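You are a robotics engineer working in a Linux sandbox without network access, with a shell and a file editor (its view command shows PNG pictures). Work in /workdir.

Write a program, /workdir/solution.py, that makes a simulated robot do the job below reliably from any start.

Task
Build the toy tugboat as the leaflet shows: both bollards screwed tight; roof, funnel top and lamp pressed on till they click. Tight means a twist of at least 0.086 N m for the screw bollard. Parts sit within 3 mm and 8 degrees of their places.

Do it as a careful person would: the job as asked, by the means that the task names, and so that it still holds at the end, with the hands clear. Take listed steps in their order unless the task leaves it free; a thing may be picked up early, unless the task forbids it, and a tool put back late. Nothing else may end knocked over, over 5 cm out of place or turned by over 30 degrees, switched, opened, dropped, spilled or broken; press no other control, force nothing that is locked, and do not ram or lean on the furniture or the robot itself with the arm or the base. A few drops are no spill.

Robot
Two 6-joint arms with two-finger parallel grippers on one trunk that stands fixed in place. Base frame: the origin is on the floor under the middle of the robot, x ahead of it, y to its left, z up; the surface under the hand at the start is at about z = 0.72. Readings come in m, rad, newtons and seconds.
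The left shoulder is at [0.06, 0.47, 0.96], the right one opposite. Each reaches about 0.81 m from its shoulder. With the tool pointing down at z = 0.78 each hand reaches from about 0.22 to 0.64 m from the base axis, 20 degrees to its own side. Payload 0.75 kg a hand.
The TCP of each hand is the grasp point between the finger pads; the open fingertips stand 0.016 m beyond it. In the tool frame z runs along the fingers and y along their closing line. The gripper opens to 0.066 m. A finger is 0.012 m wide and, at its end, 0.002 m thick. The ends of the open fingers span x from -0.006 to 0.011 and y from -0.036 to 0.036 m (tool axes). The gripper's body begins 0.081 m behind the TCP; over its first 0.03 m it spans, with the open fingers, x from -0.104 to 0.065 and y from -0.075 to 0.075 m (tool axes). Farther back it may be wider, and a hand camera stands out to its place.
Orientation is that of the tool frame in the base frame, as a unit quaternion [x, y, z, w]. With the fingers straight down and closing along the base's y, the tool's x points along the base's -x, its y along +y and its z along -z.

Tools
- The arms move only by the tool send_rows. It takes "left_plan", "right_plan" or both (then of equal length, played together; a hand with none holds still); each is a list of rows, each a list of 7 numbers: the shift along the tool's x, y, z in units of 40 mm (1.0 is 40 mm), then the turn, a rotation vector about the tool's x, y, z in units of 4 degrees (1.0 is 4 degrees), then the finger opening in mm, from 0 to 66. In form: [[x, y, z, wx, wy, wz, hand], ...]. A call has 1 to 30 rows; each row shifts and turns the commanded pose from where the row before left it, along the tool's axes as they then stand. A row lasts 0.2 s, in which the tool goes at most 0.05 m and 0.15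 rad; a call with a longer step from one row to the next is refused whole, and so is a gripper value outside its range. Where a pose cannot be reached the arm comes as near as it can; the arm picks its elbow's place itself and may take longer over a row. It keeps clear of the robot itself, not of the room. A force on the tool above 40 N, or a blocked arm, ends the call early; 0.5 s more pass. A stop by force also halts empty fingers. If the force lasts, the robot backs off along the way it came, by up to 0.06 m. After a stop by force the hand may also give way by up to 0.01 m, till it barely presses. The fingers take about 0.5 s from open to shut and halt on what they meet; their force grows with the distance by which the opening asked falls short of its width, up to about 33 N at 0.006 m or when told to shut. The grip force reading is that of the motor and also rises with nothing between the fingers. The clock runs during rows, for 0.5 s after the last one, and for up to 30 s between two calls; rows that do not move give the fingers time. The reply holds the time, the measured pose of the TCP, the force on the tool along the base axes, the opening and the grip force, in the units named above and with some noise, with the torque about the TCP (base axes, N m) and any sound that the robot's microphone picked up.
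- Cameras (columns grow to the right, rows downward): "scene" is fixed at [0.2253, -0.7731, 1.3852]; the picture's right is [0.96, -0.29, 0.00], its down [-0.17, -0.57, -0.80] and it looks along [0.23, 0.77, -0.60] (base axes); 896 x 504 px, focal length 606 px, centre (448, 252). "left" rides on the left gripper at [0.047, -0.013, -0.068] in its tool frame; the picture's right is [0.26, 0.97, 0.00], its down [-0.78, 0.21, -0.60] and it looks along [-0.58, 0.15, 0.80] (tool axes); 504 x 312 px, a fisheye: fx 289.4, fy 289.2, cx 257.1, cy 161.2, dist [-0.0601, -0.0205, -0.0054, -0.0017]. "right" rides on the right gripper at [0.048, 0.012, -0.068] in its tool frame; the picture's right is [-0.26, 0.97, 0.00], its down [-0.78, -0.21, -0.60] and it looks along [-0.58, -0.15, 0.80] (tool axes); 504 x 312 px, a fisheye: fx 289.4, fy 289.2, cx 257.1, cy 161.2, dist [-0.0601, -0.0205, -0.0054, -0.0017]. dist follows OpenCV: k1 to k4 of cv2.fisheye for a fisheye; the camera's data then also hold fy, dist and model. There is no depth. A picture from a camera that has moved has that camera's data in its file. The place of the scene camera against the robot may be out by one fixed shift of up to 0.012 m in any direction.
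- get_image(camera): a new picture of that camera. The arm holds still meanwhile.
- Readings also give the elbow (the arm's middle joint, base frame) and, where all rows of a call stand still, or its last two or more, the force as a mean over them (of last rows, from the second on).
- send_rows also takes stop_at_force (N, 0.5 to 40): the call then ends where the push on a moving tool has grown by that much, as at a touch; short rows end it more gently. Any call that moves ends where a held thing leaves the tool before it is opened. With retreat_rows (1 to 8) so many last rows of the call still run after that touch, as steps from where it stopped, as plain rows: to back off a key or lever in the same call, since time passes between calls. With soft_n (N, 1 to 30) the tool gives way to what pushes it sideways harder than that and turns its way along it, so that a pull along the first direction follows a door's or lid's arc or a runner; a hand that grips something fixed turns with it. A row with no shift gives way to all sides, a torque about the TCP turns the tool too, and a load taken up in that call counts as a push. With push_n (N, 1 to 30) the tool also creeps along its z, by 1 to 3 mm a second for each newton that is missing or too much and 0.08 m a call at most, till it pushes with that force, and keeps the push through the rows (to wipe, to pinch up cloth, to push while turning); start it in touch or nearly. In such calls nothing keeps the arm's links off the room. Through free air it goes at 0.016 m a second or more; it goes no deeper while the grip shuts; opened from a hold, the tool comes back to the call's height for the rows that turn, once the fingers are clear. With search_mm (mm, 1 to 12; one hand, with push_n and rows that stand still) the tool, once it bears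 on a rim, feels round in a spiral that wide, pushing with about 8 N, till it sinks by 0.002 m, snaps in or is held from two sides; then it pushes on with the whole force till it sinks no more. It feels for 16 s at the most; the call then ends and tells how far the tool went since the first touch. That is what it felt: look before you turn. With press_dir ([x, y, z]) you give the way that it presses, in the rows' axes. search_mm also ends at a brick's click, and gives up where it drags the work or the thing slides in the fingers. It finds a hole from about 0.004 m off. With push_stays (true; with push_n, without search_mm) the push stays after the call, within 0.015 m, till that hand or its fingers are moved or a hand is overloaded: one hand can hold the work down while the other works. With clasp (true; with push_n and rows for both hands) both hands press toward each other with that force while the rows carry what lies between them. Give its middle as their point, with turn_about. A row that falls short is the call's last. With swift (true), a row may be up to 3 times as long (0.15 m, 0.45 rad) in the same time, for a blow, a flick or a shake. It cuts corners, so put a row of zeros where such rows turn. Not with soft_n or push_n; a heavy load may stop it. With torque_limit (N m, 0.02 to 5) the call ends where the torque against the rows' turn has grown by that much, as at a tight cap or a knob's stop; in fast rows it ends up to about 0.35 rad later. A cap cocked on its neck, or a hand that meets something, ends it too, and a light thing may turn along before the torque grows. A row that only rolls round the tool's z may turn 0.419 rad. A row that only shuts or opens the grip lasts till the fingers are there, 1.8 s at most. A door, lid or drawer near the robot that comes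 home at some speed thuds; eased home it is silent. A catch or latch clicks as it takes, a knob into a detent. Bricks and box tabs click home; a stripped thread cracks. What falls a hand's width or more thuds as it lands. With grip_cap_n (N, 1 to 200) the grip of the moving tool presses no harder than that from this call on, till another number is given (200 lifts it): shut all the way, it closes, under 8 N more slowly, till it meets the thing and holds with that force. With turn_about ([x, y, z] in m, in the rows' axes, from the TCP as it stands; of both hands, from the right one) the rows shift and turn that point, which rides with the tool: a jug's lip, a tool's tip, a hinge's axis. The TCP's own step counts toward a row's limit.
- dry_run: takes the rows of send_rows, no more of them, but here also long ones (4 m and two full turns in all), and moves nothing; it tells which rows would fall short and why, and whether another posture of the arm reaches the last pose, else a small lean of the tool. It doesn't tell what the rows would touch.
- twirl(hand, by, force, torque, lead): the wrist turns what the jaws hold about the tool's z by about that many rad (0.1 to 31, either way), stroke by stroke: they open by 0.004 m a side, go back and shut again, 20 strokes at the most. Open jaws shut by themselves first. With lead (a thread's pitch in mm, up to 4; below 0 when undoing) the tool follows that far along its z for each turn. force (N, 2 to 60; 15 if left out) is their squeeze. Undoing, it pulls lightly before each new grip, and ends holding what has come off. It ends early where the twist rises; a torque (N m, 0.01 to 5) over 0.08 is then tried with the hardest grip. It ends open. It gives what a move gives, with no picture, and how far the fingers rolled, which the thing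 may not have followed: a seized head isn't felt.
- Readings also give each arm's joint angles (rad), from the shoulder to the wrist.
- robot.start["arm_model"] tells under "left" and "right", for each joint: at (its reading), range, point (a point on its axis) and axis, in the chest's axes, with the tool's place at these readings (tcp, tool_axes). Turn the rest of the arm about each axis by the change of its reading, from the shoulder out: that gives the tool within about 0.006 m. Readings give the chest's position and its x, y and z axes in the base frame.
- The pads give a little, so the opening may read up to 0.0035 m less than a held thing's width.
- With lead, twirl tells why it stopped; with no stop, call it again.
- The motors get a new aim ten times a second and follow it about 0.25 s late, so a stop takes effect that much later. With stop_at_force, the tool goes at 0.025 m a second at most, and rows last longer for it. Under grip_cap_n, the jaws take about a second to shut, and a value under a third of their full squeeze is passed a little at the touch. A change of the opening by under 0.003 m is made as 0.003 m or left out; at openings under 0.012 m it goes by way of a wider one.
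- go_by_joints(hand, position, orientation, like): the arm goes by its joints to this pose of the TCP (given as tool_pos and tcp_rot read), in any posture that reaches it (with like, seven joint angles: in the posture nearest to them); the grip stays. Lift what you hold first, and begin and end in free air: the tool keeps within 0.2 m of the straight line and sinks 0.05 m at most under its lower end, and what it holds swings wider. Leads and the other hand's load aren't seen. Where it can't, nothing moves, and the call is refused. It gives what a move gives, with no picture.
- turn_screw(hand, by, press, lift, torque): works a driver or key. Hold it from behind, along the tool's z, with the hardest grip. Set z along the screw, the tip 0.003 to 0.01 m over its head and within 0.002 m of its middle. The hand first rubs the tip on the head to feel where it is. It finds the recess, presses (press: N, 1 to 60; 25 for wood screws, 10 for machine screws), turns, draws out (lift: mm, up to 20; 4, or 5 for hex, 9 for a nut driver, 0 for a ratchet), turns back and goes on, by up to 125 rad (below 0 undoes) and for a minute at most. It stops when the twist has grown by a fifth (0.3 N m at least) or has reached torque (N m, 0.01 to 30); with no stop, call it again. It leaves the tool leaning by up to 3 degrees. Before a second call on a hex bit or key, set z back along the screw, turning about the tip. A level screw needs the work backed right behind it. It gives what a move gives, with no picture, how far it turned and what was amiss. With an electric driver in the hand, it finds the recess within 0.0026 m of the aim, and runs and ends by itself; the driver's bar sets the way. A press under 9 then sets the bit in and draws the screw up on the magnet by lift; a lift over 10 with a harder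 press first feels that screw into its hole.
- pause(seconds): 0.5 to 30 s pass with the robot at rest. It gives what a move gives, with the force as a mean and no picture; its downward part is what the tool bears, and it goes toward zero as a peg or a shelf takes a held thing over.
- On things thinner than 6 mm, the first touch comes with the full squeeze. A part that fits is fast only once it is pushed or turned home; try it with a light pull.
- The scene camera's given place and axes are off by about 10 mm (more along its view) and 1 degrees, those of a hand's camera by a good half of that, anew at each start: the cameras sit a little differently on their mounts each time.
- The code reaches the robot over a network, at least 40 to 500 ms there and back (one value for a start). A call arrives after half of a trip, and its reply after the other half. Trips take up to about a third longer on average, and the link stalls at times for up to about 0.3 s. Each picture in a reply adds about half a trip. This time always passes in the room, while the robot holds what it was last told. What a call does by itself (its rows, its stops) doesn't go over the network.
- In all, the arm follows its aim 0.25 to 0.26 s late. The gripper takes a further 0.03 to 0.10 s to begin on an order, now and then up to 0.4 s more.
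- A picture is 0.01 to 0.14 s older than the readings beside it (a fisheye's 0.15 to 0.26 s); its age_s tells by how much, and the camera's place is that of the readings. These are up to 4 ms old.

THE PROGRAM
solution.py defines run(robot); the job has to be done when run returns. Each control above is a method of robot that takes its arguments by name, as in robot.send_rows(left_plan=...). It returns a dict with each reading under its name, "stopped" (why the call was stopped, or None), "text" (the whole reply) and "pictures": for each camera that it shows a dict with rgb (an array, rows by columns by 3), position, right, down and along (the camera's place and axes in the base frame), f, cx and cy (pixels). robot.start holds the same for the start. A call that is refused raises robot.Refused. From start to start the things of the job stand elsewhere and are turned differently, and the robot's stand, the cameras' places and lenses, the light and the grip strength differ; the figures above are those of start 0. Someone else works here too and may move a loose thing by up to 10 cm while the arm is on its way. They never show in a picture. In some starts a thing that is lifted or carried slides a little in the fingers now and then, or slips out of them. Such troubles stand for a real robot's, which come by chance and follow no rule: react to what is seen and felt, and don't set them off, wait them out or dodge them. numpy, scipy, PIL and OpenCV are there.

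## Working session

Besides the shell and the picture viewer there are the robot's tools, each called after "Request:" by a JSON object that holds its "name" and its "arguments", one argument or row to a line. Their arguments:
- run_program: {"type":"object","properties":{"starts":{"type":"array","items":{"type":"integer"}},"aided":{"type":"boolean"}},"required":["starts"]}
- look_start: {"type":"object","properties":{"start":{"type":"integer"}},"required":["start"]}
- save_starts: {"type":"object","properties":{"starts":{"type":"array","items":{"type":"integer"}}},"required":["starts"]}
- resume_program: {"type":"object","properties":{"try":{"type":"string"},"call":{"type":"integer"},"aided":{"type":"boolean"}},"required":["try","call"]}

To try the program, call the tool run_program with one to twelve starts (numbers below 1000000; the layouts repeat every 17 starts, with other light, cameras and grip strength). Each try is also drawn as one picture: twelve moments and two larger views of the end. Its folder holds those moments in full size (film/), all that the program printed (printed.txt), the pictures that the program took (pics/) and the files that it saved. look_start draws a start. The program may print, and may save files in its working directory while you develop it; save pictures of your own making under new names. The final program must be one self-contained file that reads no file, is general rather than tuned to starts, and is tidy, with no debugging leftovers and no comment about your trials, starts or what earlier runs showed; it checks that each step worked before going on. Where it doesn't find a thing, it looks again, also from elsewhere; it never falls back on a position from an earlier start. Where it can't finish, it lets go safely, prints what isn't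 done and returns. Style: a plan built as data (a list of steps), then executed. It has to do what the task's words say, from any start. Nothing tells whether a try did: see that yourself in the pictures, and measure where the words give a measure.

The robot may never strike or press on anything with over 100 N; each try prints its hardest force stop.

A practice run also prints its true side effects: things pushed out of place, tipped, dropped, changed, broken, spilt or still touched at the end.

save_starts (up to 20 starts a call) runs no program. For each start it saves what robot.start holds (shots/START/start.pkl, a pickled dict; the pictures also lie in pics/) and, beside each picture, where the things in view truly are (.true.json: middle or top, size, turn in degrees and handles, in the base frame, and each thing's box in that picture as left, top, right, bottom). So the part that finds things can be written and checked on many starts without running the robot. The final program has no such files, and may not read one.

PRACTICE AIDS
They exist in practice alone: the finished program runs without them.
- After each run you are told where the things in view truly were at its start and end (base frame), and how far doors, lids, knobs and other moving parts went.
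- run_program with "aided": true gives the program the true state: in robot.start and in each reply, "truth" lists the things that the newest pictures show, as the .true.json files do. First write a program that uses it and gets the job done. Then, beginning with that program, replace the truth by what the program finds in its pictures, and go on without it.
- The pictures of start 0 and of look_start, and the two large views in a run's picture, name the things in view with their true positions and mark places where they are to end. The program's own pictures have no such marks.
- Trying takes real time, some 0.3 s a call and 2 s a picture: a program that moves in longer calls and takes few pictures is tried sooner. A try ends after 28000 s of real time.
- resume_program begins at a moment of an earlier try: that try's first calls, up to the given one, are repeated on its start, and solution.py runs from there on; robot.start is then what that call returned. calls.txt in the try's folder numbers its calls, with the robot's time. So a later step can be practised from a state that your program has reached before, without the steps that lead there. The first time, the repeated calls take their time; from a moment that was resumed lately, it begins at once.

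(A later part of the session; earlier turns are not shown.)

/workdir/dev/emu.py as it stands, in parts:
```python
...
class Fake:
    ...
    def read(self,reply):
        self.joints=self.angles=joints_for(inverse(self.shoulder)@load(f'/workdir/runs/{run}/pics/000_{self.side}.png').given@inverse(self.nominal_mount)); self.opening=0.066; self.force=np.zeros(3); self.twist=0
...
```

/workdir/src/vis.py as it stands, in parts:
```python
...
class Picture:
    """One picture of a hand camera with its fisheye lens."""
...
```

View /workdir/v/a.png

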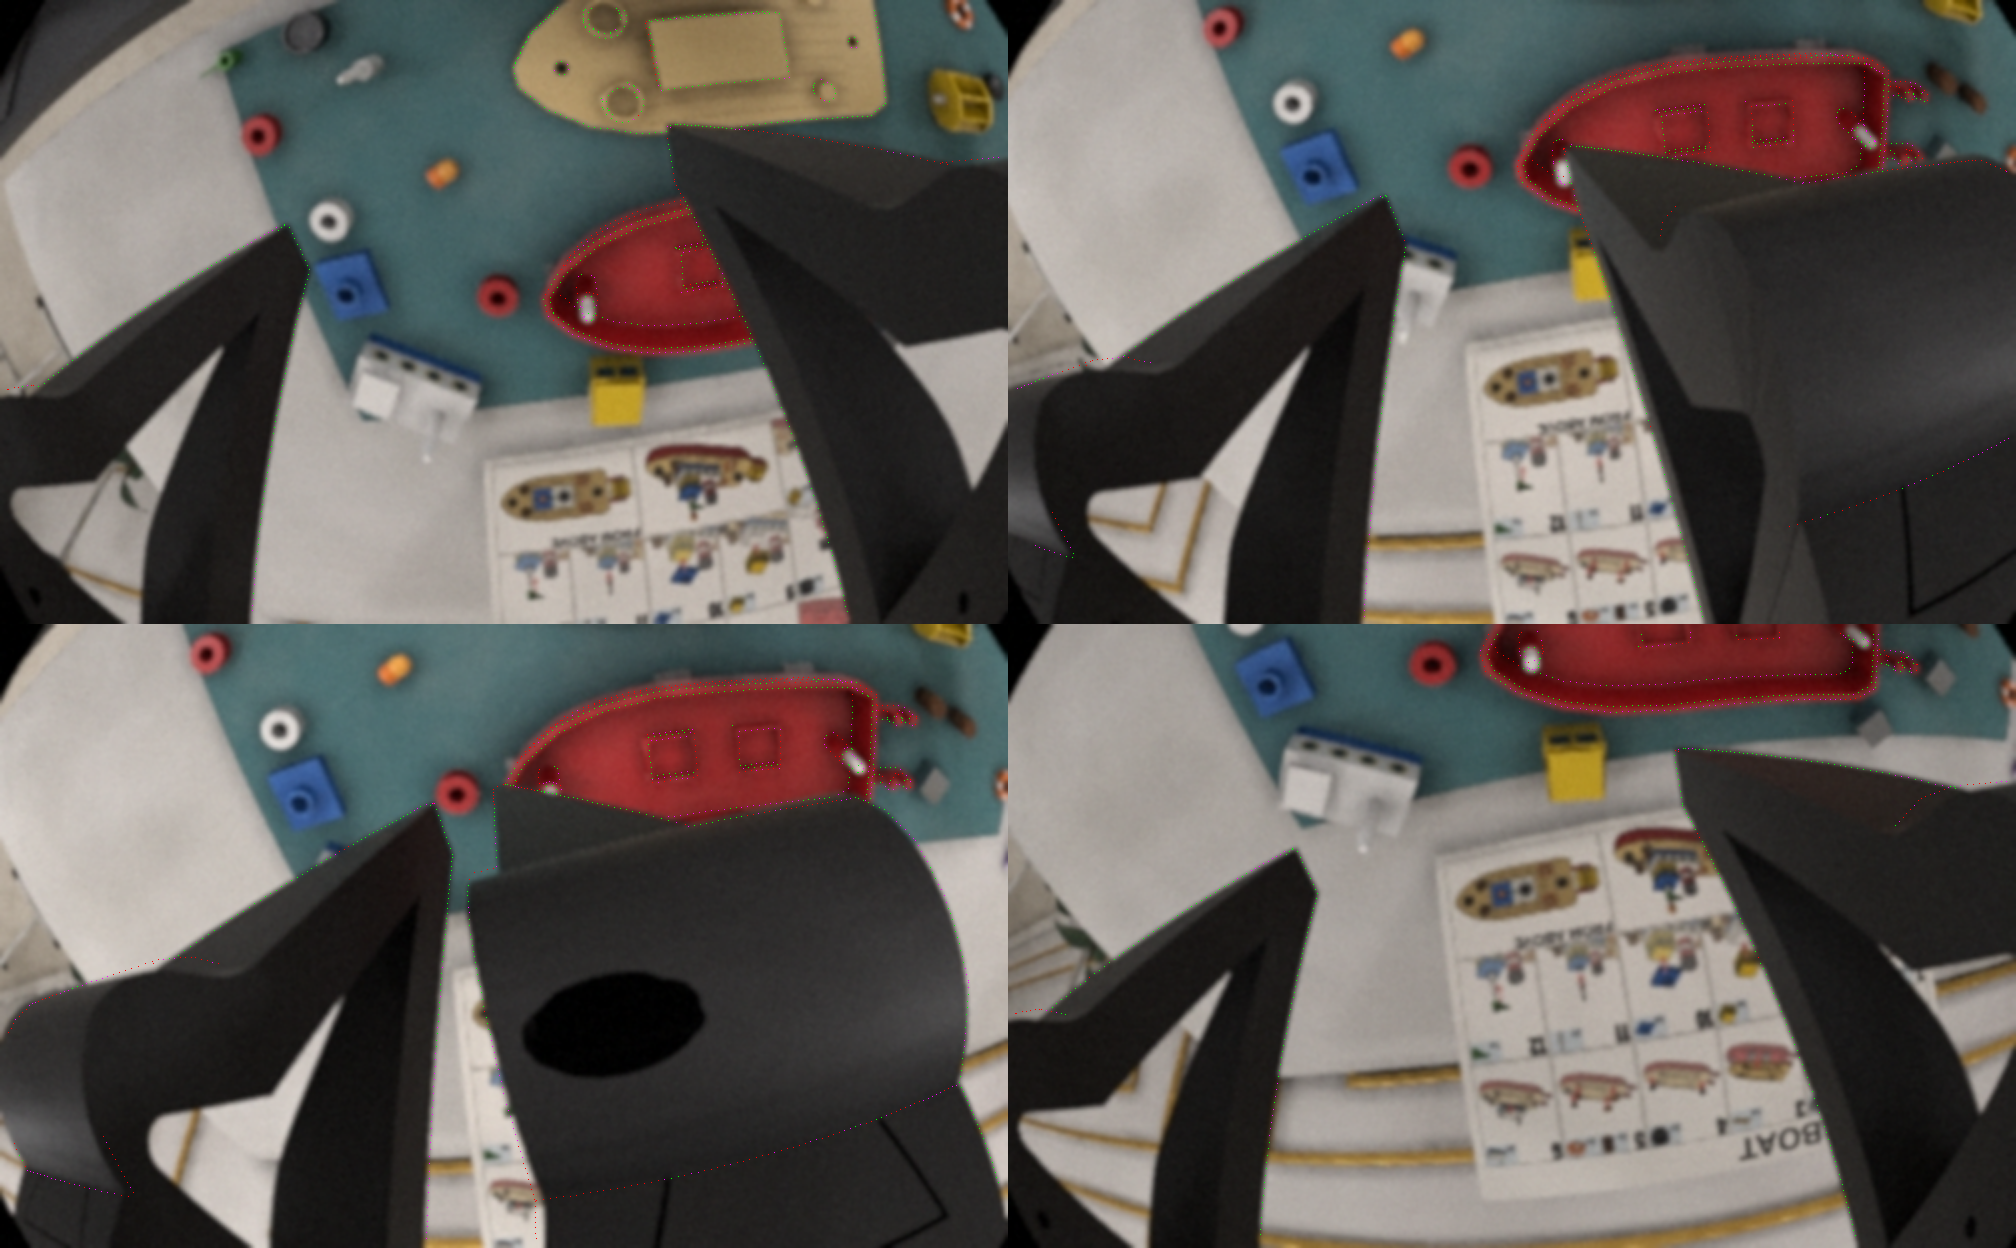

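Request:
{"name": "save_starts", "arguments": {
  "starts": [200,201,202,203,204,205,206,207,208,209,210,211,212,213,214,215,216,217,218,219]
}}

```text
shots/200: start.pkl, pics/000_scene.true.json, pics/000_right.true.json, pics/000_left.true.json
shots/201: start.pkl, pics/000_scene.true.json, pics/000_right.true.json, pics/000_left.true.json
shots/202: start.pkl, pics/000_scene.true.json, pics/000_right.true.json, pics/000_left.true.json
shots/203: start.pkl, pics/000_scene.true.json, pics/000_right.true.json, pics/000_left.true.json
shots/204: start.pkl, pics/000_scene.true.json, pics/000_right.true.json, pics/000_left.true.json
shots/205: start.pkl, pics/000_scene.true.json, pics/000_right.true.json, pics/000_left.true.json
shots/206: start.pkl, pics/000_scene.true.json, pics/000_right.true.json, pics/000_left.true.json
shots/207: start.pkl, pics/000_scene.true.json, pics/000_right.true.json, pics/000_left.true.json
shots/208: start.pkl, pics/000_scene.true.json, pics/000_right.true.json, pics/000_left.true.json
shots/209: start.pkl, pics/000_scene.true.json, pics/000_right.true.json, pics/000_left.true.json
shots/210: start.pkl, pics/000_scene.true.json, pics/000_right.true.json, pics/000_left.true.json
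shots/211: start.pkl, pics/000_scene.true.json, pics/000_right.true.json, pics/000_left.true.json
shots/212: start.pkl, pics/000_scene.true.json, pics/000_right.true.json, pics/000_left.true.json
shots/213: start.pkl, pics/000_scene.true.json, pics/000_right.true.json, pics/000_left.true.json
shots/214: start.pkl, pics/000_scene.true.json, pics/000_right.true.json, pics/000_left.true.json
shots/215: start.pkl, pics/000_scene.true.json, pics/000_right.true.json, pics/000_left.true.json
shots/216: start.pkl, pics/000_scene.true.json, pics/000_right.true.json, pics/000_left.true.json
shots/217: start.pkl, pics/000_scene.true.json, pics/000_right.true.json, pics/000_left.true.json
shots/218: start.pkl, pics/000_scene.true.json, pics/000_right.true.json, pics/000_left.true.json
shots/219: start.pkl, pics/000_scene.true.json, pics/000_right.true.json, pics/000_left.true.json
```

```bash
cd /workdir/dev; cat > t63.py <<'EOF'
import cv2,numpy as np,glob,sys
def blur_of(rgb):
    g=rgb.astype(np.float32).mean(2)
    def grad(s):
        b=cv2.GaussianBlur(g,(0,0),s); return np.hypot(cv2.Sobel(b,-1,1,0,ksize=1),cv2.Sobel(b,-1,0,1,ksize=1))
    a,b=grad(0.6),grad(2.0)
    ridge=(b>12)&(b>=cv2.dilate(b,np.ones((3,3)))*0.93); ridge[:, :60]=ridge[:,-60:]=False
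    r=np.median(cv2.dilate(a,np.ones((3,3)))[ridge]/b[ridge])
    s2=(4-0.36*r*r)/(r*r-1)
    lap=g-cv2.GaussianBlur(g,(0,0),1.0); flat=(b<2)&(g>60)
    return np.sqrt(max(s2,0)),lap[flat].std(),np.median(g)
if __name__=='__main__':
    out=[]
    for d in sorted(glob.glob('/workdir/runs/03[1-5]*')+glob.glob('/workdir/shots/*')):
        for side in('right','left'):
            f=glob.glob(f'{d}/pics/000_{side}.png')
            if f: out.append((*blur_of(cv2.imread(f[0])),d.split('/')[-1],side))
    out.sort(reverse=True); print(len(out))
    for o in out[:16]+out[len(out)//2:len(out)//2+2]+out[-3:]: print('%.2f %.2f %.0f %s %s'%o)
    print(np.percentile([o[1] for o in out],(0,10,50,90,100)))
EOF
python3 t63.py
```

```text
158
1.11 1.18 84 035_start104 right
1.09 0.69 89 0 left
1.08 1.19 93 12 right
1.05 1.08 89 206 right
1.04 1.00 84 033_start38 right
1.02 1.04 100 033_start38 left
1.01 0.77 92 035_start101 left
1.01 0.75 99 035_start107 right
1.00 0.82 93 033_start43 right
0.99 1.57 97 14 right
0.99 0.82 83 031_start2 right
0.99 0.82 83 2 right
0.99 0.88 109 11 left
0.99 0.88 109 032_start11 left
0.99 0.87 109 031_start11 left
0.97 0.86 80 035_start102 right
0.73 1.76 95 034_start18 right
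0.73 1.02 89 205 left
0.52 2.08 80 202 right
0.52 2.07 95 16 right
0.52 1.82 98 218 left
[0.69101119 0.86620325 1.34337682 1.92167948 2.52147937]
```

```bash
cd /workdir/dev; cat > t64.py <<'EOF'
import sys; mode=float(sys.argv.pop(1))
from emu import *
import vis
real=Picture.__init__
def init(self,data):
    real(self,data); rgb=data['rgb'].astype(np.float32)
    self.soft=np.maximum(self.soft+mode*(self.soft-cv2.GaussianBlur(self.soft,(0,0),1.2)),0)
Picture.__init__=init
exec(open('/workdir/dev/t62.py').read())
EOF
export OMP_NUM_THREADS=1 OPENBLAS_NUM_THREADS=1; for r in 035_start104 035_start107 031_start2 033_start38 034_start18; do for m in 0.7 1.5; do echo $m $r; done; done | xargs -P2 -L1 sh -c 'echo $0 $(python3 t64.py $0 $1)' | sort -k2; rm -rf /tmp/emu_0*
```

```text
0.7 031_start2 mount 0.84 hull x458 h-93 1622/863 deck x304 h-91 533/271 [0.77 0.57 0.63 0.55]
1.5 031_start2 mount 0.85 hull x459 h-94 1128/967 deck x304 h-91 535/276 [0.79 0.66 0.73 0.59]
0.7 033_start38 mount 0.82 hull x567 h-91 1631/542 deck x412 h-90 1479/758 [0.66 0.64 0.72 0.68]
1.5 033_start38 mount 0.83 hull x567 h-92 1655/608 deck x412 h-90 1521/796 [0.69 0.67 0.75 0.67]
0.7 034_start18 mount 0.89 hull x510 h-91 2104/820 deck x355 h-90 1005/489 [0.67 0.73 0.75 0.7 ]
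1.5 034_start18 mount 0.90 hull x510 h-91 1831/1139 deck x355 h-90 1017/500 [0.69 0.76 0.77 0.72]
0.7 035_start104 mount 0.67 hull x460 h-93 738/541 deck x304 h-91 415/110 [0.72 0.51 0.56 0.44]
1.5 035_start104 mount 0.68 hull x459 h-93 854/638 deck x304 h-91 427/122 [0.73 0.63 0.64 0.44]
0.7 035_start107 mount 0.86 hull x474 h-92 1972/605 deck x320 h-91 1185/478 [0.69 0.65 0.63 0.55]
1.5 035_start107 mount 0.88 hull x474 h-92 2151/1021 deck x320 h-91 1210/520 [0.72 0.71 0.69 0.62]
```

```bash
cd /workdir/dev; python3 t64.py 1.2 035_start104 1 | head -1; cp ../v/a.png /tmp/a1.png; python3 t64.py 0 034_start18 1 | head -1; python3 -c "
import cv2,numpy as np
a=cv2.imread('/tmp/a1.png'); b=cv2.imread('/workdir/v/a.png')
cv2.imwrite('/workdir/v/a.png',cv2.resize(np.vstack([a[0:240,1450:2016],b[0:360,1350:1916]]),None,fx=2.5,fy=2.5,interpolation=cv2.INTER_CUBIC))"; rm -rf /tmp/emu_0*
```

```text
035_start104 mount 0.68 hull x460 h-93 846/590 deck x304 h-91 423/123 [0.73 0.58 0.6  0.47]
034_start18 mount 0.89 hull x510 h-91 1991/651 deck x355 h-90 996/450 [0.66 0.7  0.71 0.67]Exception ignored on flushing sys.stdout:
BrokenPipeError: [Errno 32] Broken pipe
Exception ignored on flushing sys.stdout:
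BrokenPipeError: [Errno 32] Broken pipe
```

View /workdir/v/a.png

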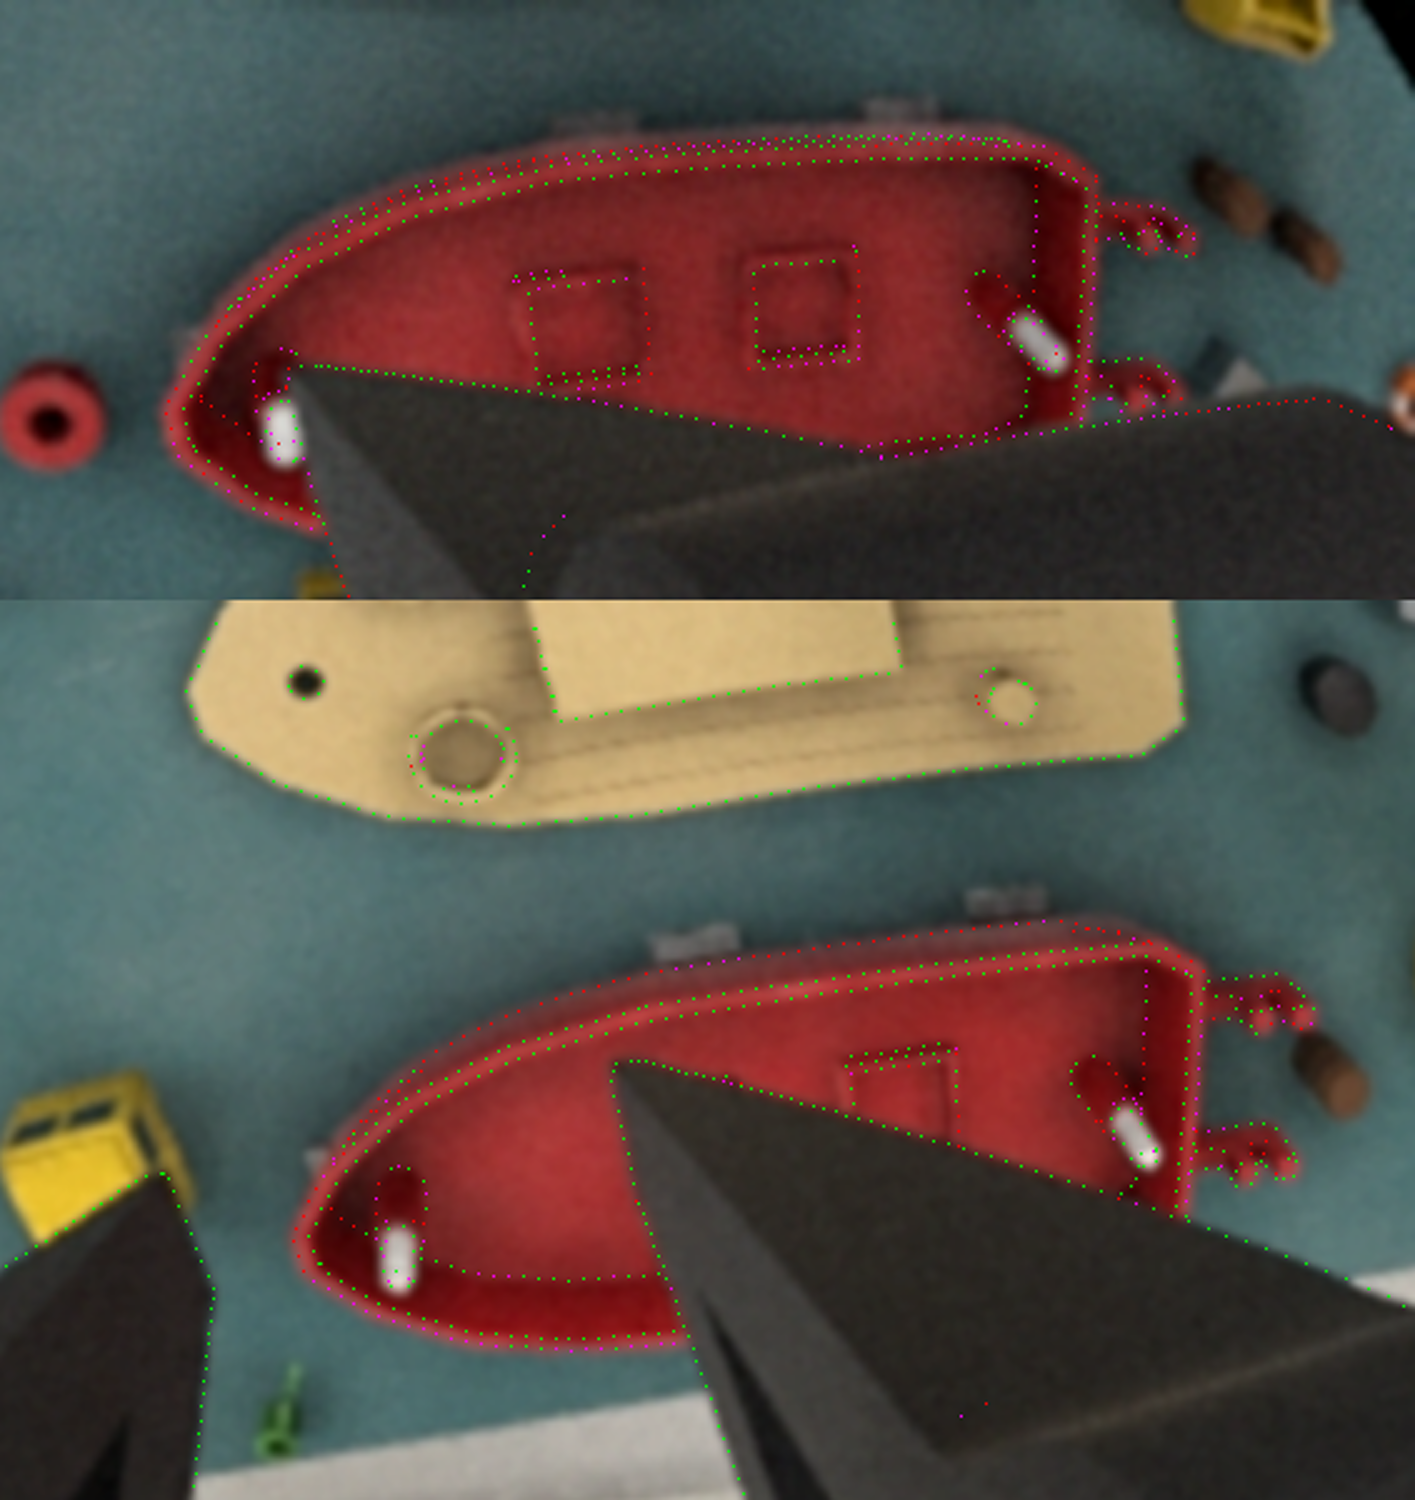

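```bash
cd /workdir; ls; wc -l src/*.py solution.py; ls runs | tail -15
```

```text
build.py
dev
final_035.py
m.sh
mont.py
pics
runs
shots
solution.py
src
src_bak_027
src_bak_028
src_bak_029
src_bak_031
src_bak_032
src_bak_033
src_bak_034
start0
v
   303 src/arm.py
   274 src/bench.py
   258 src/geo.py
   185 src/job.py
   214 src/parts.py
   276 src/plan.py
   366 src/scene.py
   162 src/space.py
    37 src/steps.py
   174 src/vis.py
   430 src/work.py
  2658 solution.py
  5337 total
034_start27
034_start28
034_start29
034_start30
034_start31
035_start100
035_start101
035_start102
035_start103
035_start104
035_start105
035_start106
035_start107
035_start108
035_start109
```

```bash
cd /workdir; cat src/head.txt; cat src/geo.py src/vis.py
```

```text
"""Builds the toy tugboat.

The hands' cameras survey the table: models of the parts are fitted to the pictures, which also calibrates the arms.
Then the list STEPS is worked through. Each part is gripped, lowered into its seat, screwed or pressed if that is asked,
and looked at in its place. A step that goes wrong is taken up anew from a fresh look.
"""
import cv2
import numpy as np
from scipy.spatial.transform import Rotation

# ---------------------------------------------------------------- rigid motions

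MM = 0.001
UP = np.array([0.0, 0.0, 1.0])


def rot_x(a):
    c, s = np.cos(a), np.sin(a)
    return np.array([[1, 0, 0], [0, c, -s], [0, s, c]])


def rot_y(a):
    c, s = np.cos(a), np.sin(a)
    return np.array([[c, 0, s], [0, 1, 0], [-s, 0, c]])


def rot_z(a):
    c, s = np.cos(a), np.sin(a)
    return np.array([[c, -s, 0], [s, c, 0], [0, 0, 1]])


def rot_of(vector):
    return cv2.Rodrigues(np.asarray(vector, float))[0]


def vector_of(rot):
    skew = np.array([rot[2, 1] - rot[1, 2], rot[0, 2] - rot[2, 0], rot[1, 0] - rot[0, 1]]) / 2
    sine, cosine = np.linalg.norm(skew), (np.trace(rot) - 1) / 2
    if cosine < -0.9:
        return Rotation.from_matrix(rot).as_rotvec()
    return skew * (np.arctan2(sine, cosine) / sine if sine > 1e-12 else 1.0)


def frame(position=(0, 0, 0), rot=None):
    pose = np.eye(4)
    pose[:3, 3] = position
    if rot is not None:
        pose[:3, :3] = rot
    return pose


def frames(positions, rots):
    poses = np.tile(np.eye(4), (len(rots), 1, 1))
    poses[:, :3, :3], poses[:, :3, 3] = rots, positions
    return poses


def inverse(pose):
    return frame(-pose[:3, :3].T @ pose[:3, 3], pose[:3, :3].T)


def carry(pose, points):
    return np.asarray(points) @ pose[:3, :3].T + pose[:3, 3]


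def nudge(step):
    """The pose of a shift (first three numbers) and a turn (last three)."""
    return frame(step[:3], rot_of(step[3:6]))


def step_of(pose):
    return np.concatenate([pose[:3, 3], vector_of(pose[:3, :3])])


def shifted(pose, by):
    return frame(pose[:3, 3] + by, pose[:3, :3])


def spun(pose, angle, about):
    """A pose turned about the upright line through a point."""
    return frame(about, rot_z(angle)) @ shifted(pose, -about)


def unit(vectors):
    vectors = np.asarray(vectors, float)
    return vectors / np.maximum(np.linalg.norm(vectors, axis=-1, keepdims=True), 1e-12)


def wrap(angle, period=2 * np.pi):
    return (angle + period / 2) % period - period / 2


def heading(pose):
    return np.arctan2(pose[1, 0], pose[0, 0])


def lean(pose):
    return np.arccos(np.clip(pose[2, 2], -1, 1))


def cross(a, b):
    return np.stack([a[..., 1] * b[..., 2] - a[..., 2] * b[..., 1], a[..., 2] * b[..., 0] - a[..., 0] * b[..., 2],
                     a[..., 0] * b[..., 1] - a[..., 1] * b[..., 0]], -1)


# ---------------------------------------------------------------- shapes

class Shape:
    """A rigid body made of coloured four-cornered faces; it is built in millimetres."""

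    def __init__(self):
        self.vertices, self.quads, self.colours, self.smooth, self.marks = [], [], [], [], []

    def loft(self, rings, colours, caps=(True, True), smooth=False):
        """Skin a sequence of counter-clockwise rings of points, given from the bottom up."""
        count, base = len(rings[0]), len(self.vertices)
        if not isinstance(colours, list):
            colours = [colours] * max(len(rings) - 1, 1)
        for ring in rings:
            self.vertices.extend(ring)
        for k in range(len(rings) - 1):
            low, high = base + k * count, base + (k + 1) * count
            for i in range(count):
                j = (i + 1) % count
                self._face([low + i, low + j, high + j, high + i], colours[k], smooth)
        if caps[0]:
            self._fan([base + i for i in range(count)][::-1], colours[0])
        if caps[1]:
            self._fan([base + (len(rings) - 1) * count + i for i in range(count)], colours[-1])
        return self

    def _face(self, quad, colour, smooth=False):
        self.quads.append(quad)
        self.colours.append(colour)
        self.smooth.append(smooth)

    def _fan(self, loop, colour):
        for i in range(1, len(loop) - 1, 2):
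            self._face([loop[0], loop[i], loop[i + 1], loop[min(i + 2, len(loop) - 1)]], colour)

    def prism(self, outline, low, high, colour, at=None):
        rings = [np.column_stack([outline, np.full(len(outline), z)]) for z in (low, high)]
        return self.loft(rings if at is None else [carry(at, ring) for ring in rings], colour)

    def box(self, x, y, z, colour, at=None):
        return self.prism([(x[0], y[0]), (x[1], y[0]), (x[1], y[1]), (x[0], y[1])], z[0], z[1], colour, at)

    def turned(self, profile, colours, at=None, caps=(True, True), sides=24, smooth=False):
        """A body of revolution about z, from (radius, height) pairs."""
        angles = np.arange(sides) * 2 * np.pi / sides
        grow = 1 + (np.pi / sides) ** 2 / 3
        rings = [np.column_stack([r * grow * np.cos(angles), r * grow * np.sin(angles), np.full(sides, z)])
                 for r, z in profile]
        return self.loft(rings if at is None else [carry(at, ring) for ring in rings], colours, caps, smooth)

    def tube(self, inner, outer, low, high, colour, at=None):
        profile = [(inner, low), (outer, low), (outer, high), (inner, high), (inner, low)]
        return self.turned(profile, colour, at, caps=(False, False))

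    def patch(self, outline, at, colour):
        """A flat print on the plane z = 0 of the frame `at`."""
        return self.loft([carry(at, np.column_stack([outline, np.full(len(outline), 0.03)]))], colour, (False, True))

    def done(self):
        self.vertices = np.array(self.vertices, float) * MM
        self.quads, self.smooth = np.array(self.quads), np.array(self.smooth)
        self.paints = np.array([HUE_OF.get(c, -1) for c in self.colours])
        self.colours = np.array([PAINTS[c] for c in self.colours], np.float32)
        corners = self.vertices[self.quads]
        self.normals = unit(cross(corners[:, 2] - corners[:, 0], corners[:, 3] - corners[:, 1]))
        self.low, self.high = self.vertices.min(0), self.vertices.max(0)
        self.middle = (self.low + self.high) / 2
        self.radius = np.linalg.norm(self.vertices - self.middle, axis=1).max()
        twin = np.unique(np.round(self.vertices, 7), axis=0, return_index=True, return_inverse=True)
        same = twin[1][twin[2].ravel()]
        faces_at = {}
        for face, quad in enumerate(same[self.quads]):
            for a, b in zip(quad, np.roll(quad, -1)):
                if a != b:
                    faces_at.setdefault((min(a, b), max(a, b)), []).append(face)
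        self.edges = np.array(list(faces_at))
        self.beside = np.array([(faces[0], faces[-1]) for faces in faces_at.values()])
        a, b = self.beside.T
        bent = (self.normals[a] * self.normals[b]).sum(1) < np.cos(np.radians(28))
        self.sharp = (a == b) | (bent & ~(self.smooth[a] & self.smooth[b])) | (self.colours[a] != self.colours[b]).any(1)
        return self

    def skin(self, spacing):
        """Points all over the surface, about `spacing` apart."""
        points = []
        for a, b, c, d in self.vertices[self.quads]:
            u, v = (np.linspace(0, 1, int(max(np.linalg.norm(p - q), np.linalg.norm(r - s)) / spacing + 1.8))[:, None, None]
                    for p, q, r, s in ((a, b, d, c), (a, d, b, c)))
            near, far = a + (b - a) * u, d + (c - d) * u
            points.append((near + (far - near) * v.reshape(1, -1, 1)).reshape(-1, 3))
        points = np.concatenate(points)
        return points[np.unique(np.round(points / (0.7 * spacing)), axis=0, return_index=True)[1]]

    def cast(self, eye, rays):
        """Distance and face of the first hit of each ray from `eye` (inf and -1 for none)."""
        depth, which = np.full(len(rays), np.inf), np.full(len(rays), -1)
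        towards = self.middle - eye
        along = rays @ towards
        near = np.flatnonzero((towards @ towards - np.maximum(along, 0) ** 2) < self.radius ** 2 * 1.01)
        corners = self.vertices[self.quads] - eye
        offset = (corners[:, 0] * self.normals).sum(1)
        front = np.flatnonzero(offset < 0)
        if not len(near) or not len(front):
            return depth, which
        corners = corners[front]
        walls = unit(cross(np.roll(corners, -1, 1), corners)).astype(np.float32).transpose(1, 2, 0)
        for start in range(0, len(near), 4000):
            chunk = near[start:start + 4000]
            some = rays[chunk].astype(np.float32)
            inside = some @ walls[0] >= -1e-6
            for wall in walls[1:]:
                inside &= some @ wall >= -1e-6
            ray, face = np.nonzero(inside)
            ray, face = chunk[ray], front[face]
            reach = offset[face] / np.minimum((rays[ray] * self.normals[face]).sum(1), -1e-9)
            order = np.argsort(-reach)
            depth[ray[order]], which[ray[order]] = reach[order], face[order]
        return depth, which

    def outline(self, eye, spacing):
        """Points on the creases and contours that face `eye`, `spacing` radians apart, as (edge, fraction)."""
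        front = ((eye - self.vertices[self.quads[:, 0]]) * self.normals).sum(1) > 0
        a, b = front[self.beside.T]
        shown = np.flatnonzero((self.sharp & (a | b)) | (a != b))
        ends = self.vertices[self.edges[shown]] - eye
        span = np.linalg.norm(unit(ends[:, 0]) - unit(ends[:, 1]), axis=1) / spacing
        total = np.cumsum(span)
        marks = np.arange(0.5, total[-1], 1.0) if len(total) else np.zeros(0)
        index = np.searchsorted(total, marks)
        return shown[index], 1 - (total[index] - marks) / np.maximum(span[index], 1e-9)

    def on_edges(self, edge, fraction):
        a, b = self.vertices[self.edges[edge, 0]], self.vertices[self.edges[edge, 1]]
        return a + (b - a) * fraction[:, None], unit(b - a)


PAINTS = {
    "red": (175, 45, 48), "tan": (205, 175, 120), "white": (215, 210, 205), "blue": (62, 105, 180),
    "yellow": (220, 180, 40), "black": (52, 50, 52), "steel": (125, 125, 130), "brown": (110, 72, 48),
    "orange": (225, 115, 45), "amber": (235, 160, 65), "green": (75, 150, 60), "teal": (68, 108, 108),
    "glass": (40, 75, 95), "table": (200, 196, 192), "finger": (36, 35, 35), "hoop": (35, 35, 35),
    "hole": (45, 55, 55), "brass": (170, 135, 55),
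}


# How each paint shows in a picture that is balanced on the board: mean and spread of the
# log brightness, of log red over green and of log blue over green.
HUES = {
    "teal": (4.53, 0.24, -0.42, 0.06, 0.0, 0.035), "red": (4.15, 0.45, 0.95, 0.33, 0.0, 0.07),
    "tan": (4.95, 0.3, 0.04, 0.05, -0.36, 0.07), "white": (5.2, 0.28, -0.11, 0.04, -0.04, 0.03),
    "steel": (4.92, 0.17, -0.135, 0.04, 0.0, 0.028), "black": (4.0, 0.36, -0.13, 0.08, -0.01, 0.04),
    "brown": (4.3, 0.25, 0.2, 0.07, -0.29, 0.08), "orange": (4.75, 0.32, 0.4, 0.14, -0.65, 0.22),
    "yellow": (4.5, 0.45, 0.07, 0.06, -1.3, 0.38), "blue": (4.4, 0.45, -0.55, 0.14, 0.42, 0.09),
    "green": (4.15, 0.45, -0.6, 0.14, -0.68, 0.22),
}
HUE_OF = {name: k for k, name in enumerate(HUES)}
HUE_OF["amber"] = HUE_OF["orange"]
ALIKE = np.eye(len(HUES), dtype=np.float32)
ALIKE[3:5, 3:5] = (1, 0.3), (0.8, 1.2)
from geo import *
# ---------------------------------------------------------------- pictures

class Picture:
    """One picture of a hand camera with its fisheye lens."""

    def __init__(self, data):
        self.soft = cv2.GaussianBlur(data["rgb"].astype(np.float32), (0, 0), 0.6)
        self.size = np.array(self.soft.shape[1::-1])
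        self.odds = None
        self.focal = np.array([data["f"], data["fy"]])
        self.centre = np.array([data["cx"], data["cy"]])
        self.dist = np.array(data["dist"])
        self.given = frame(data["position"], Rotation.from_matrix(
            np.column_stack([data["right"], data["down"], data["along"]])).as_matrix())
        self.angles = np.linspace(0, 1.35, 600)
        self.bent = self._bend(self.angles)

    def _bend(self, angle):
        k, square = self.dist, angle * angle
        return angle * (1 + square * (k[0] + square * (k[1] + square * (k[2] + square * k[3]))))

    def project(self, points):
        """Pixels of points given in the camera's frame."""
        off_axis = np.maximum(np.hypot(points[..., 0], points[..., 1]), 1e-9)
        angle = np.arctan2(off_axis, points[..., 2])
        bent = np.where(angle < 1.3, self._bend(np.minimum(angle, 1.3)), angle)
        return self.centre + self.focal * points[..., :2] * (bent / off_axis)[..., None]

    def rays(self, pixels):
        flat = (np.asarray(pixels, float) - self.centre) / self.focal
        bent = np.maximum(np.linalg.norm(flat, axis=-1), 1e-9)
        angle = np.interp(bent, self.bent, self.angles)
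        return np.concatenate([flat * (np.sin(angle) / bent)[..., None], np.cos(angle)[..., None]], -1)

    def holds(self, pixels, margin=2.0):
        framed = ((pixels >= margin) & (pixels <= self.size - 1 - margin)).all(-1)
        return framed & (np.linalg.norm((pixels - self.centre) / self.focal, axis=-1) < 0.93)

    def colours(self, pixels):
        pixels = np.asarray(pixels, np.float32)
        flat = pixels.reshape(-1, 2)
        padded = np.zeros((-(-len(flat) // 256) * 256 + 256, 2), np.float32)
        padded[:len(flat)] = flat
        found = cv2.remap(self.soft, padded.reshape(-1, 256, 2), None, cv2.INTER_CUBIC, borderMode=cv2.BORDER_REPLICATE)
        return found.reshape(-1, 3)[:len(flat)].reshape(pixels.shape[:-1] + (3,))

    def board_colour(self):
        """The colour in which the board shows, or None if too little of it does."""
        pixels = self.soft[::3, ::3].reshape(-1, 3)
        tint = np.log(pixels[:, ::2] + 8) - np.log(pixels[:, 1:2] + 8)
        board = (tint[:, 0] < -0.14) & (np.abs(tint[:, 1]) < 0.16) & (pixels[:, 1] > 50)
        if board.mean() < 0.02:
            return None
        board = (np.abs(tint - np.median(tint[board], 0)).max(1) < 0.07) & (pixels[:, 1] > 50)
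        return np.median(pixels[board], 0)

    def sort_hues(self, board):
        """Work out for every other pixel how likely each paint is."""
        logs = np.log(cv2.resize(self.soft, None, fx=0.5, fy=0.5, interpolation=cv2.INTER_AREA) * (PAINTS["teal"] / board) + 8)
        features = np.stack([logs.mean(2), logs[..., 0] - logs[..., 1], logs[..., 2] - logs[..., 1]], -1)[:, :, None]
        table = np.array(list(HUES.values()), np.float32)
        distance = (((features.astype(np.float32) - table[:, 0::2]) / table[:, 1::2]) ** 2).sum(3)
        odds = (1 + distance / 8) ** -5.5 / table[:, 1::2].prod(1) ** 0.5
        self.odds = (255 * odds / (odds.sum(2, keepdims=True) + 0.02)).astype(np.uint8)

    def hues(self, pixels):
        cell = np.clip((pixels + 0.5) / 2, 0, self.size // 2 - 1).astype(int)
        return self.odds[cell[..., 1], cell[..., 0]]


def render(camera, bodies, rays):
    """Depth, body index, shaded colour and hue that a camera would see along its rays; bodies are (shape, pose)."""
    depth, owner, hue = np.full(len(rays), np.inf), np.full(len(rays), -1), np.full(len(rays), -1)
    colour = np.tile(np.array(PAINTS["table"], np.float32), (len(rays), 1))
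    for index, (shape, pose) in enumerate(bodies):
        local = inverse(pose) @ camera
        reach, face = shape.cast(local[:3, 3], rays @ local[:3, :3].T)
        nearer = np.flatnonzero(reach < depth)
        upward = shape.normals[face[nearer]] @ pose[2, :3]
        mirrors = (shape.paints[face[nearer]] == HUE_OF["steel"]) & (upward < 0.5)
        depth[nearer], owner[nearer], hue[nearer] = reach[nearer], index, np.where(mirrors, -1, shape.paints[face[nearer]])
        colour[nearer] = shape.colours[face[nearer]] * np.where(mirrors, 0.36, 0.72 + 0.28 * upward)[:, None]
    return depth, owner, colour, hue


class Edges:
    """Points on the visible edges of one body in one picture, and where the picture shows them."""

    def __init__(self, **fields):
        self.__dict__.update(fields)

    def only(self, keep):
        return Edges(**{k: v[keep] if isinstance(v, np.ndarray) else v for k, v in self.__dict__.items()})


def expected_edges(picture, camera, bodies, wanted, spacing=4.0, guard=None):
    """For each wanted body, its edges that should show, with the colour step expected across them."""
    found = []
    for index in wanted:
        shape, pose = bodies[index]
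        local = inverse(camera) @ pose
        edge, fraction = shape.outline(inverse(local)[:3, 3], spacing / picture.focal[0])
        points, tangents = shape.on_edges(edge, fraction)
        seen = carry(local, points)
        pixels = picture.project(seen)
        along = unit(picture.project(carry(local, points + tangents * 1e-4)) - pixels)
        edges = Edges(body=index, edge=edge, fraction=fraction, points=points, pixels=pixels,
                      normals=along[:, ::-1] * (1, -1), depth=np.linalg.norm(seen, axis=1))
        keep = picture.holds(pixels, 3.0) & (seen[:, 2] > 0)
        if guard is not None:
            cell = np.clip(np.round(pixels).astype(int), 0, picture.size - 1)
            keep &= ~guard[cell[:, 1], cell[:, 0]]
        found.append(edges.only(keep))
    if not found:
        return []
    probes = np.concatenate([e.pixels[:, None] + e.normals[:, None] * np.array([-1.3, -0.25, 0.25, 1.3])[:, None]
                             for e in found])
    depth, owner, colour, _ = render(camera, bodies, picture.rays(probes.reshape(-1, 2)))
    depth, owner, colour = depth.reshape(-1, 4), owner.reshape(-1, 4), colour.reshape(-1, 4, 3)
    start = 0
    for k, edges in enumerate(found):
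        part = slice(start, start + len(edges.depth))
        start = part.stop
        beyond, mine = depth[part] - edges.depth[:, None], owner[part] == edges.body
        slack = 0.0008 + 0.012 * edges.depth[:, None]
        touching = (mine & (np.abs(beyond) < 2 * slack))[:, 1:3].any(1)
        open_view = (beyond[:, 1:3].max(1) > -0.5 * slack[:, 0]) & ((beyond > -slack) | mine).all(1)
        gap = np.clip(np.minimum(beyond[:, 2], 1) - np.minimum(beyond[:, 1], 1), -0.008, 0.008) / 0.008
        gap = np.where(np.abs(gap) > 0.3, gap, 0)[:, None]
        before, after = colour[part, 0] * (1 + 0.2 * np.minimum(gap, 0)), colour[part, 3] * (1 - 0.2 * np.maximum(gap, 0))
        edges.step, edges.border = after - before, mine[:, 0] != mine[:, 3]
        plain = (np.abs(colour[part, 0] - colour[part, 1]).max(1) < 25) & (np.abs(colour[part, 2] - colour[part, 3]).max(1) < 25)
        edges.plain = plain
        found[k] = edges.only(touching & open_view & (np.linalg.norm(edges.step, axis=1) > 14))
    return found


def match_edges(picture, edges, reach):
    """Search across each expected edge for the colour step that suits it best."""
    steps = np.arange(-reach - 1.0, reach + 1.01, 0.5)
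    lines = edges.pixels[:, None] + edges.normals[:, None] * steps[:, None]
    side = edges.normals[:, None, ::-1] * (1, -1)
    profile = (picture.colours(lines - side) + picture.colours(lines) + picture.colours(lines + side)) / 3
    slope = profile[:, 2:] - profile[:, :-2]
    steps = steps[1:-1]
    way = unit(edges.step)[:, None]
    rise = (slope * way).sum(2)
    stray = np.linalg.norm(slope - rise[..., None] * way, axis=2)
    peak = np.zeros_like(rise, bool)
    peak[:, 1:-1] = (rise[:, 1:-1] >= rise[:, :-2]) & (rise[:, 1:-1] > rise[:, 2:])
    due = np.linalg.norm(edges.step, axis=1)[:, None] * 0.3
    merit = np.minimum(rise - 0.5 * stray, due + 0.2 * rise) * np.exp(-0.5 * (steps / (0.8 * reach)) ** 2)
    merit = np.where(peak & picture.holds(lines[:, 1:-1], 1.0), merit, -1)
    best = np.clip(merit.argmax(1), 1, len(steps) - 2)
    row = np.arange(len(best))
    low, top, high = rise[row, best - 1], rise[row, best], rise[row, best + 1]
    offset = steps[best] + 0.25 * np.clip((low - high) / np.minimum(low - 2 * top + high, -1e-6), -1, 1)
    edges.offset = offset
    edges.target = edges.pixels + edges.normals * offset[:, None]
    edges.weight = np.where((merit[row, best] > 0) & (top > np.maximum(2.0, 0.2 * due[:, 0])), top ** 2 / (top ** 2 + 64), 0)
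    edges.weight *= np.where(edges.plain, 1, 0.4)
    return edges


def edge_terms(picture, local, edges, scale):
    """Residuals in pixels, their derivatives by a small motion of the body in its own frame, and robust weights."""
    seen = carry(local, edges.points)
    pixels = picture.project(seen)
    miss = ((pixels - edges.target) * edges.normals).sum(1)
    slope = np.stack([((picture.project(seen + 1e-6 * axis) - pixels) * edges.normals).sum(1) / 1e-6
                      for axis in local[:3, :3].T], 1)
    weight = edges.weight / (1 + (miss / scale) ** 2) ** 2
    return miss, np.hstack([slope, cross(edges.points, slope)]), weight
```

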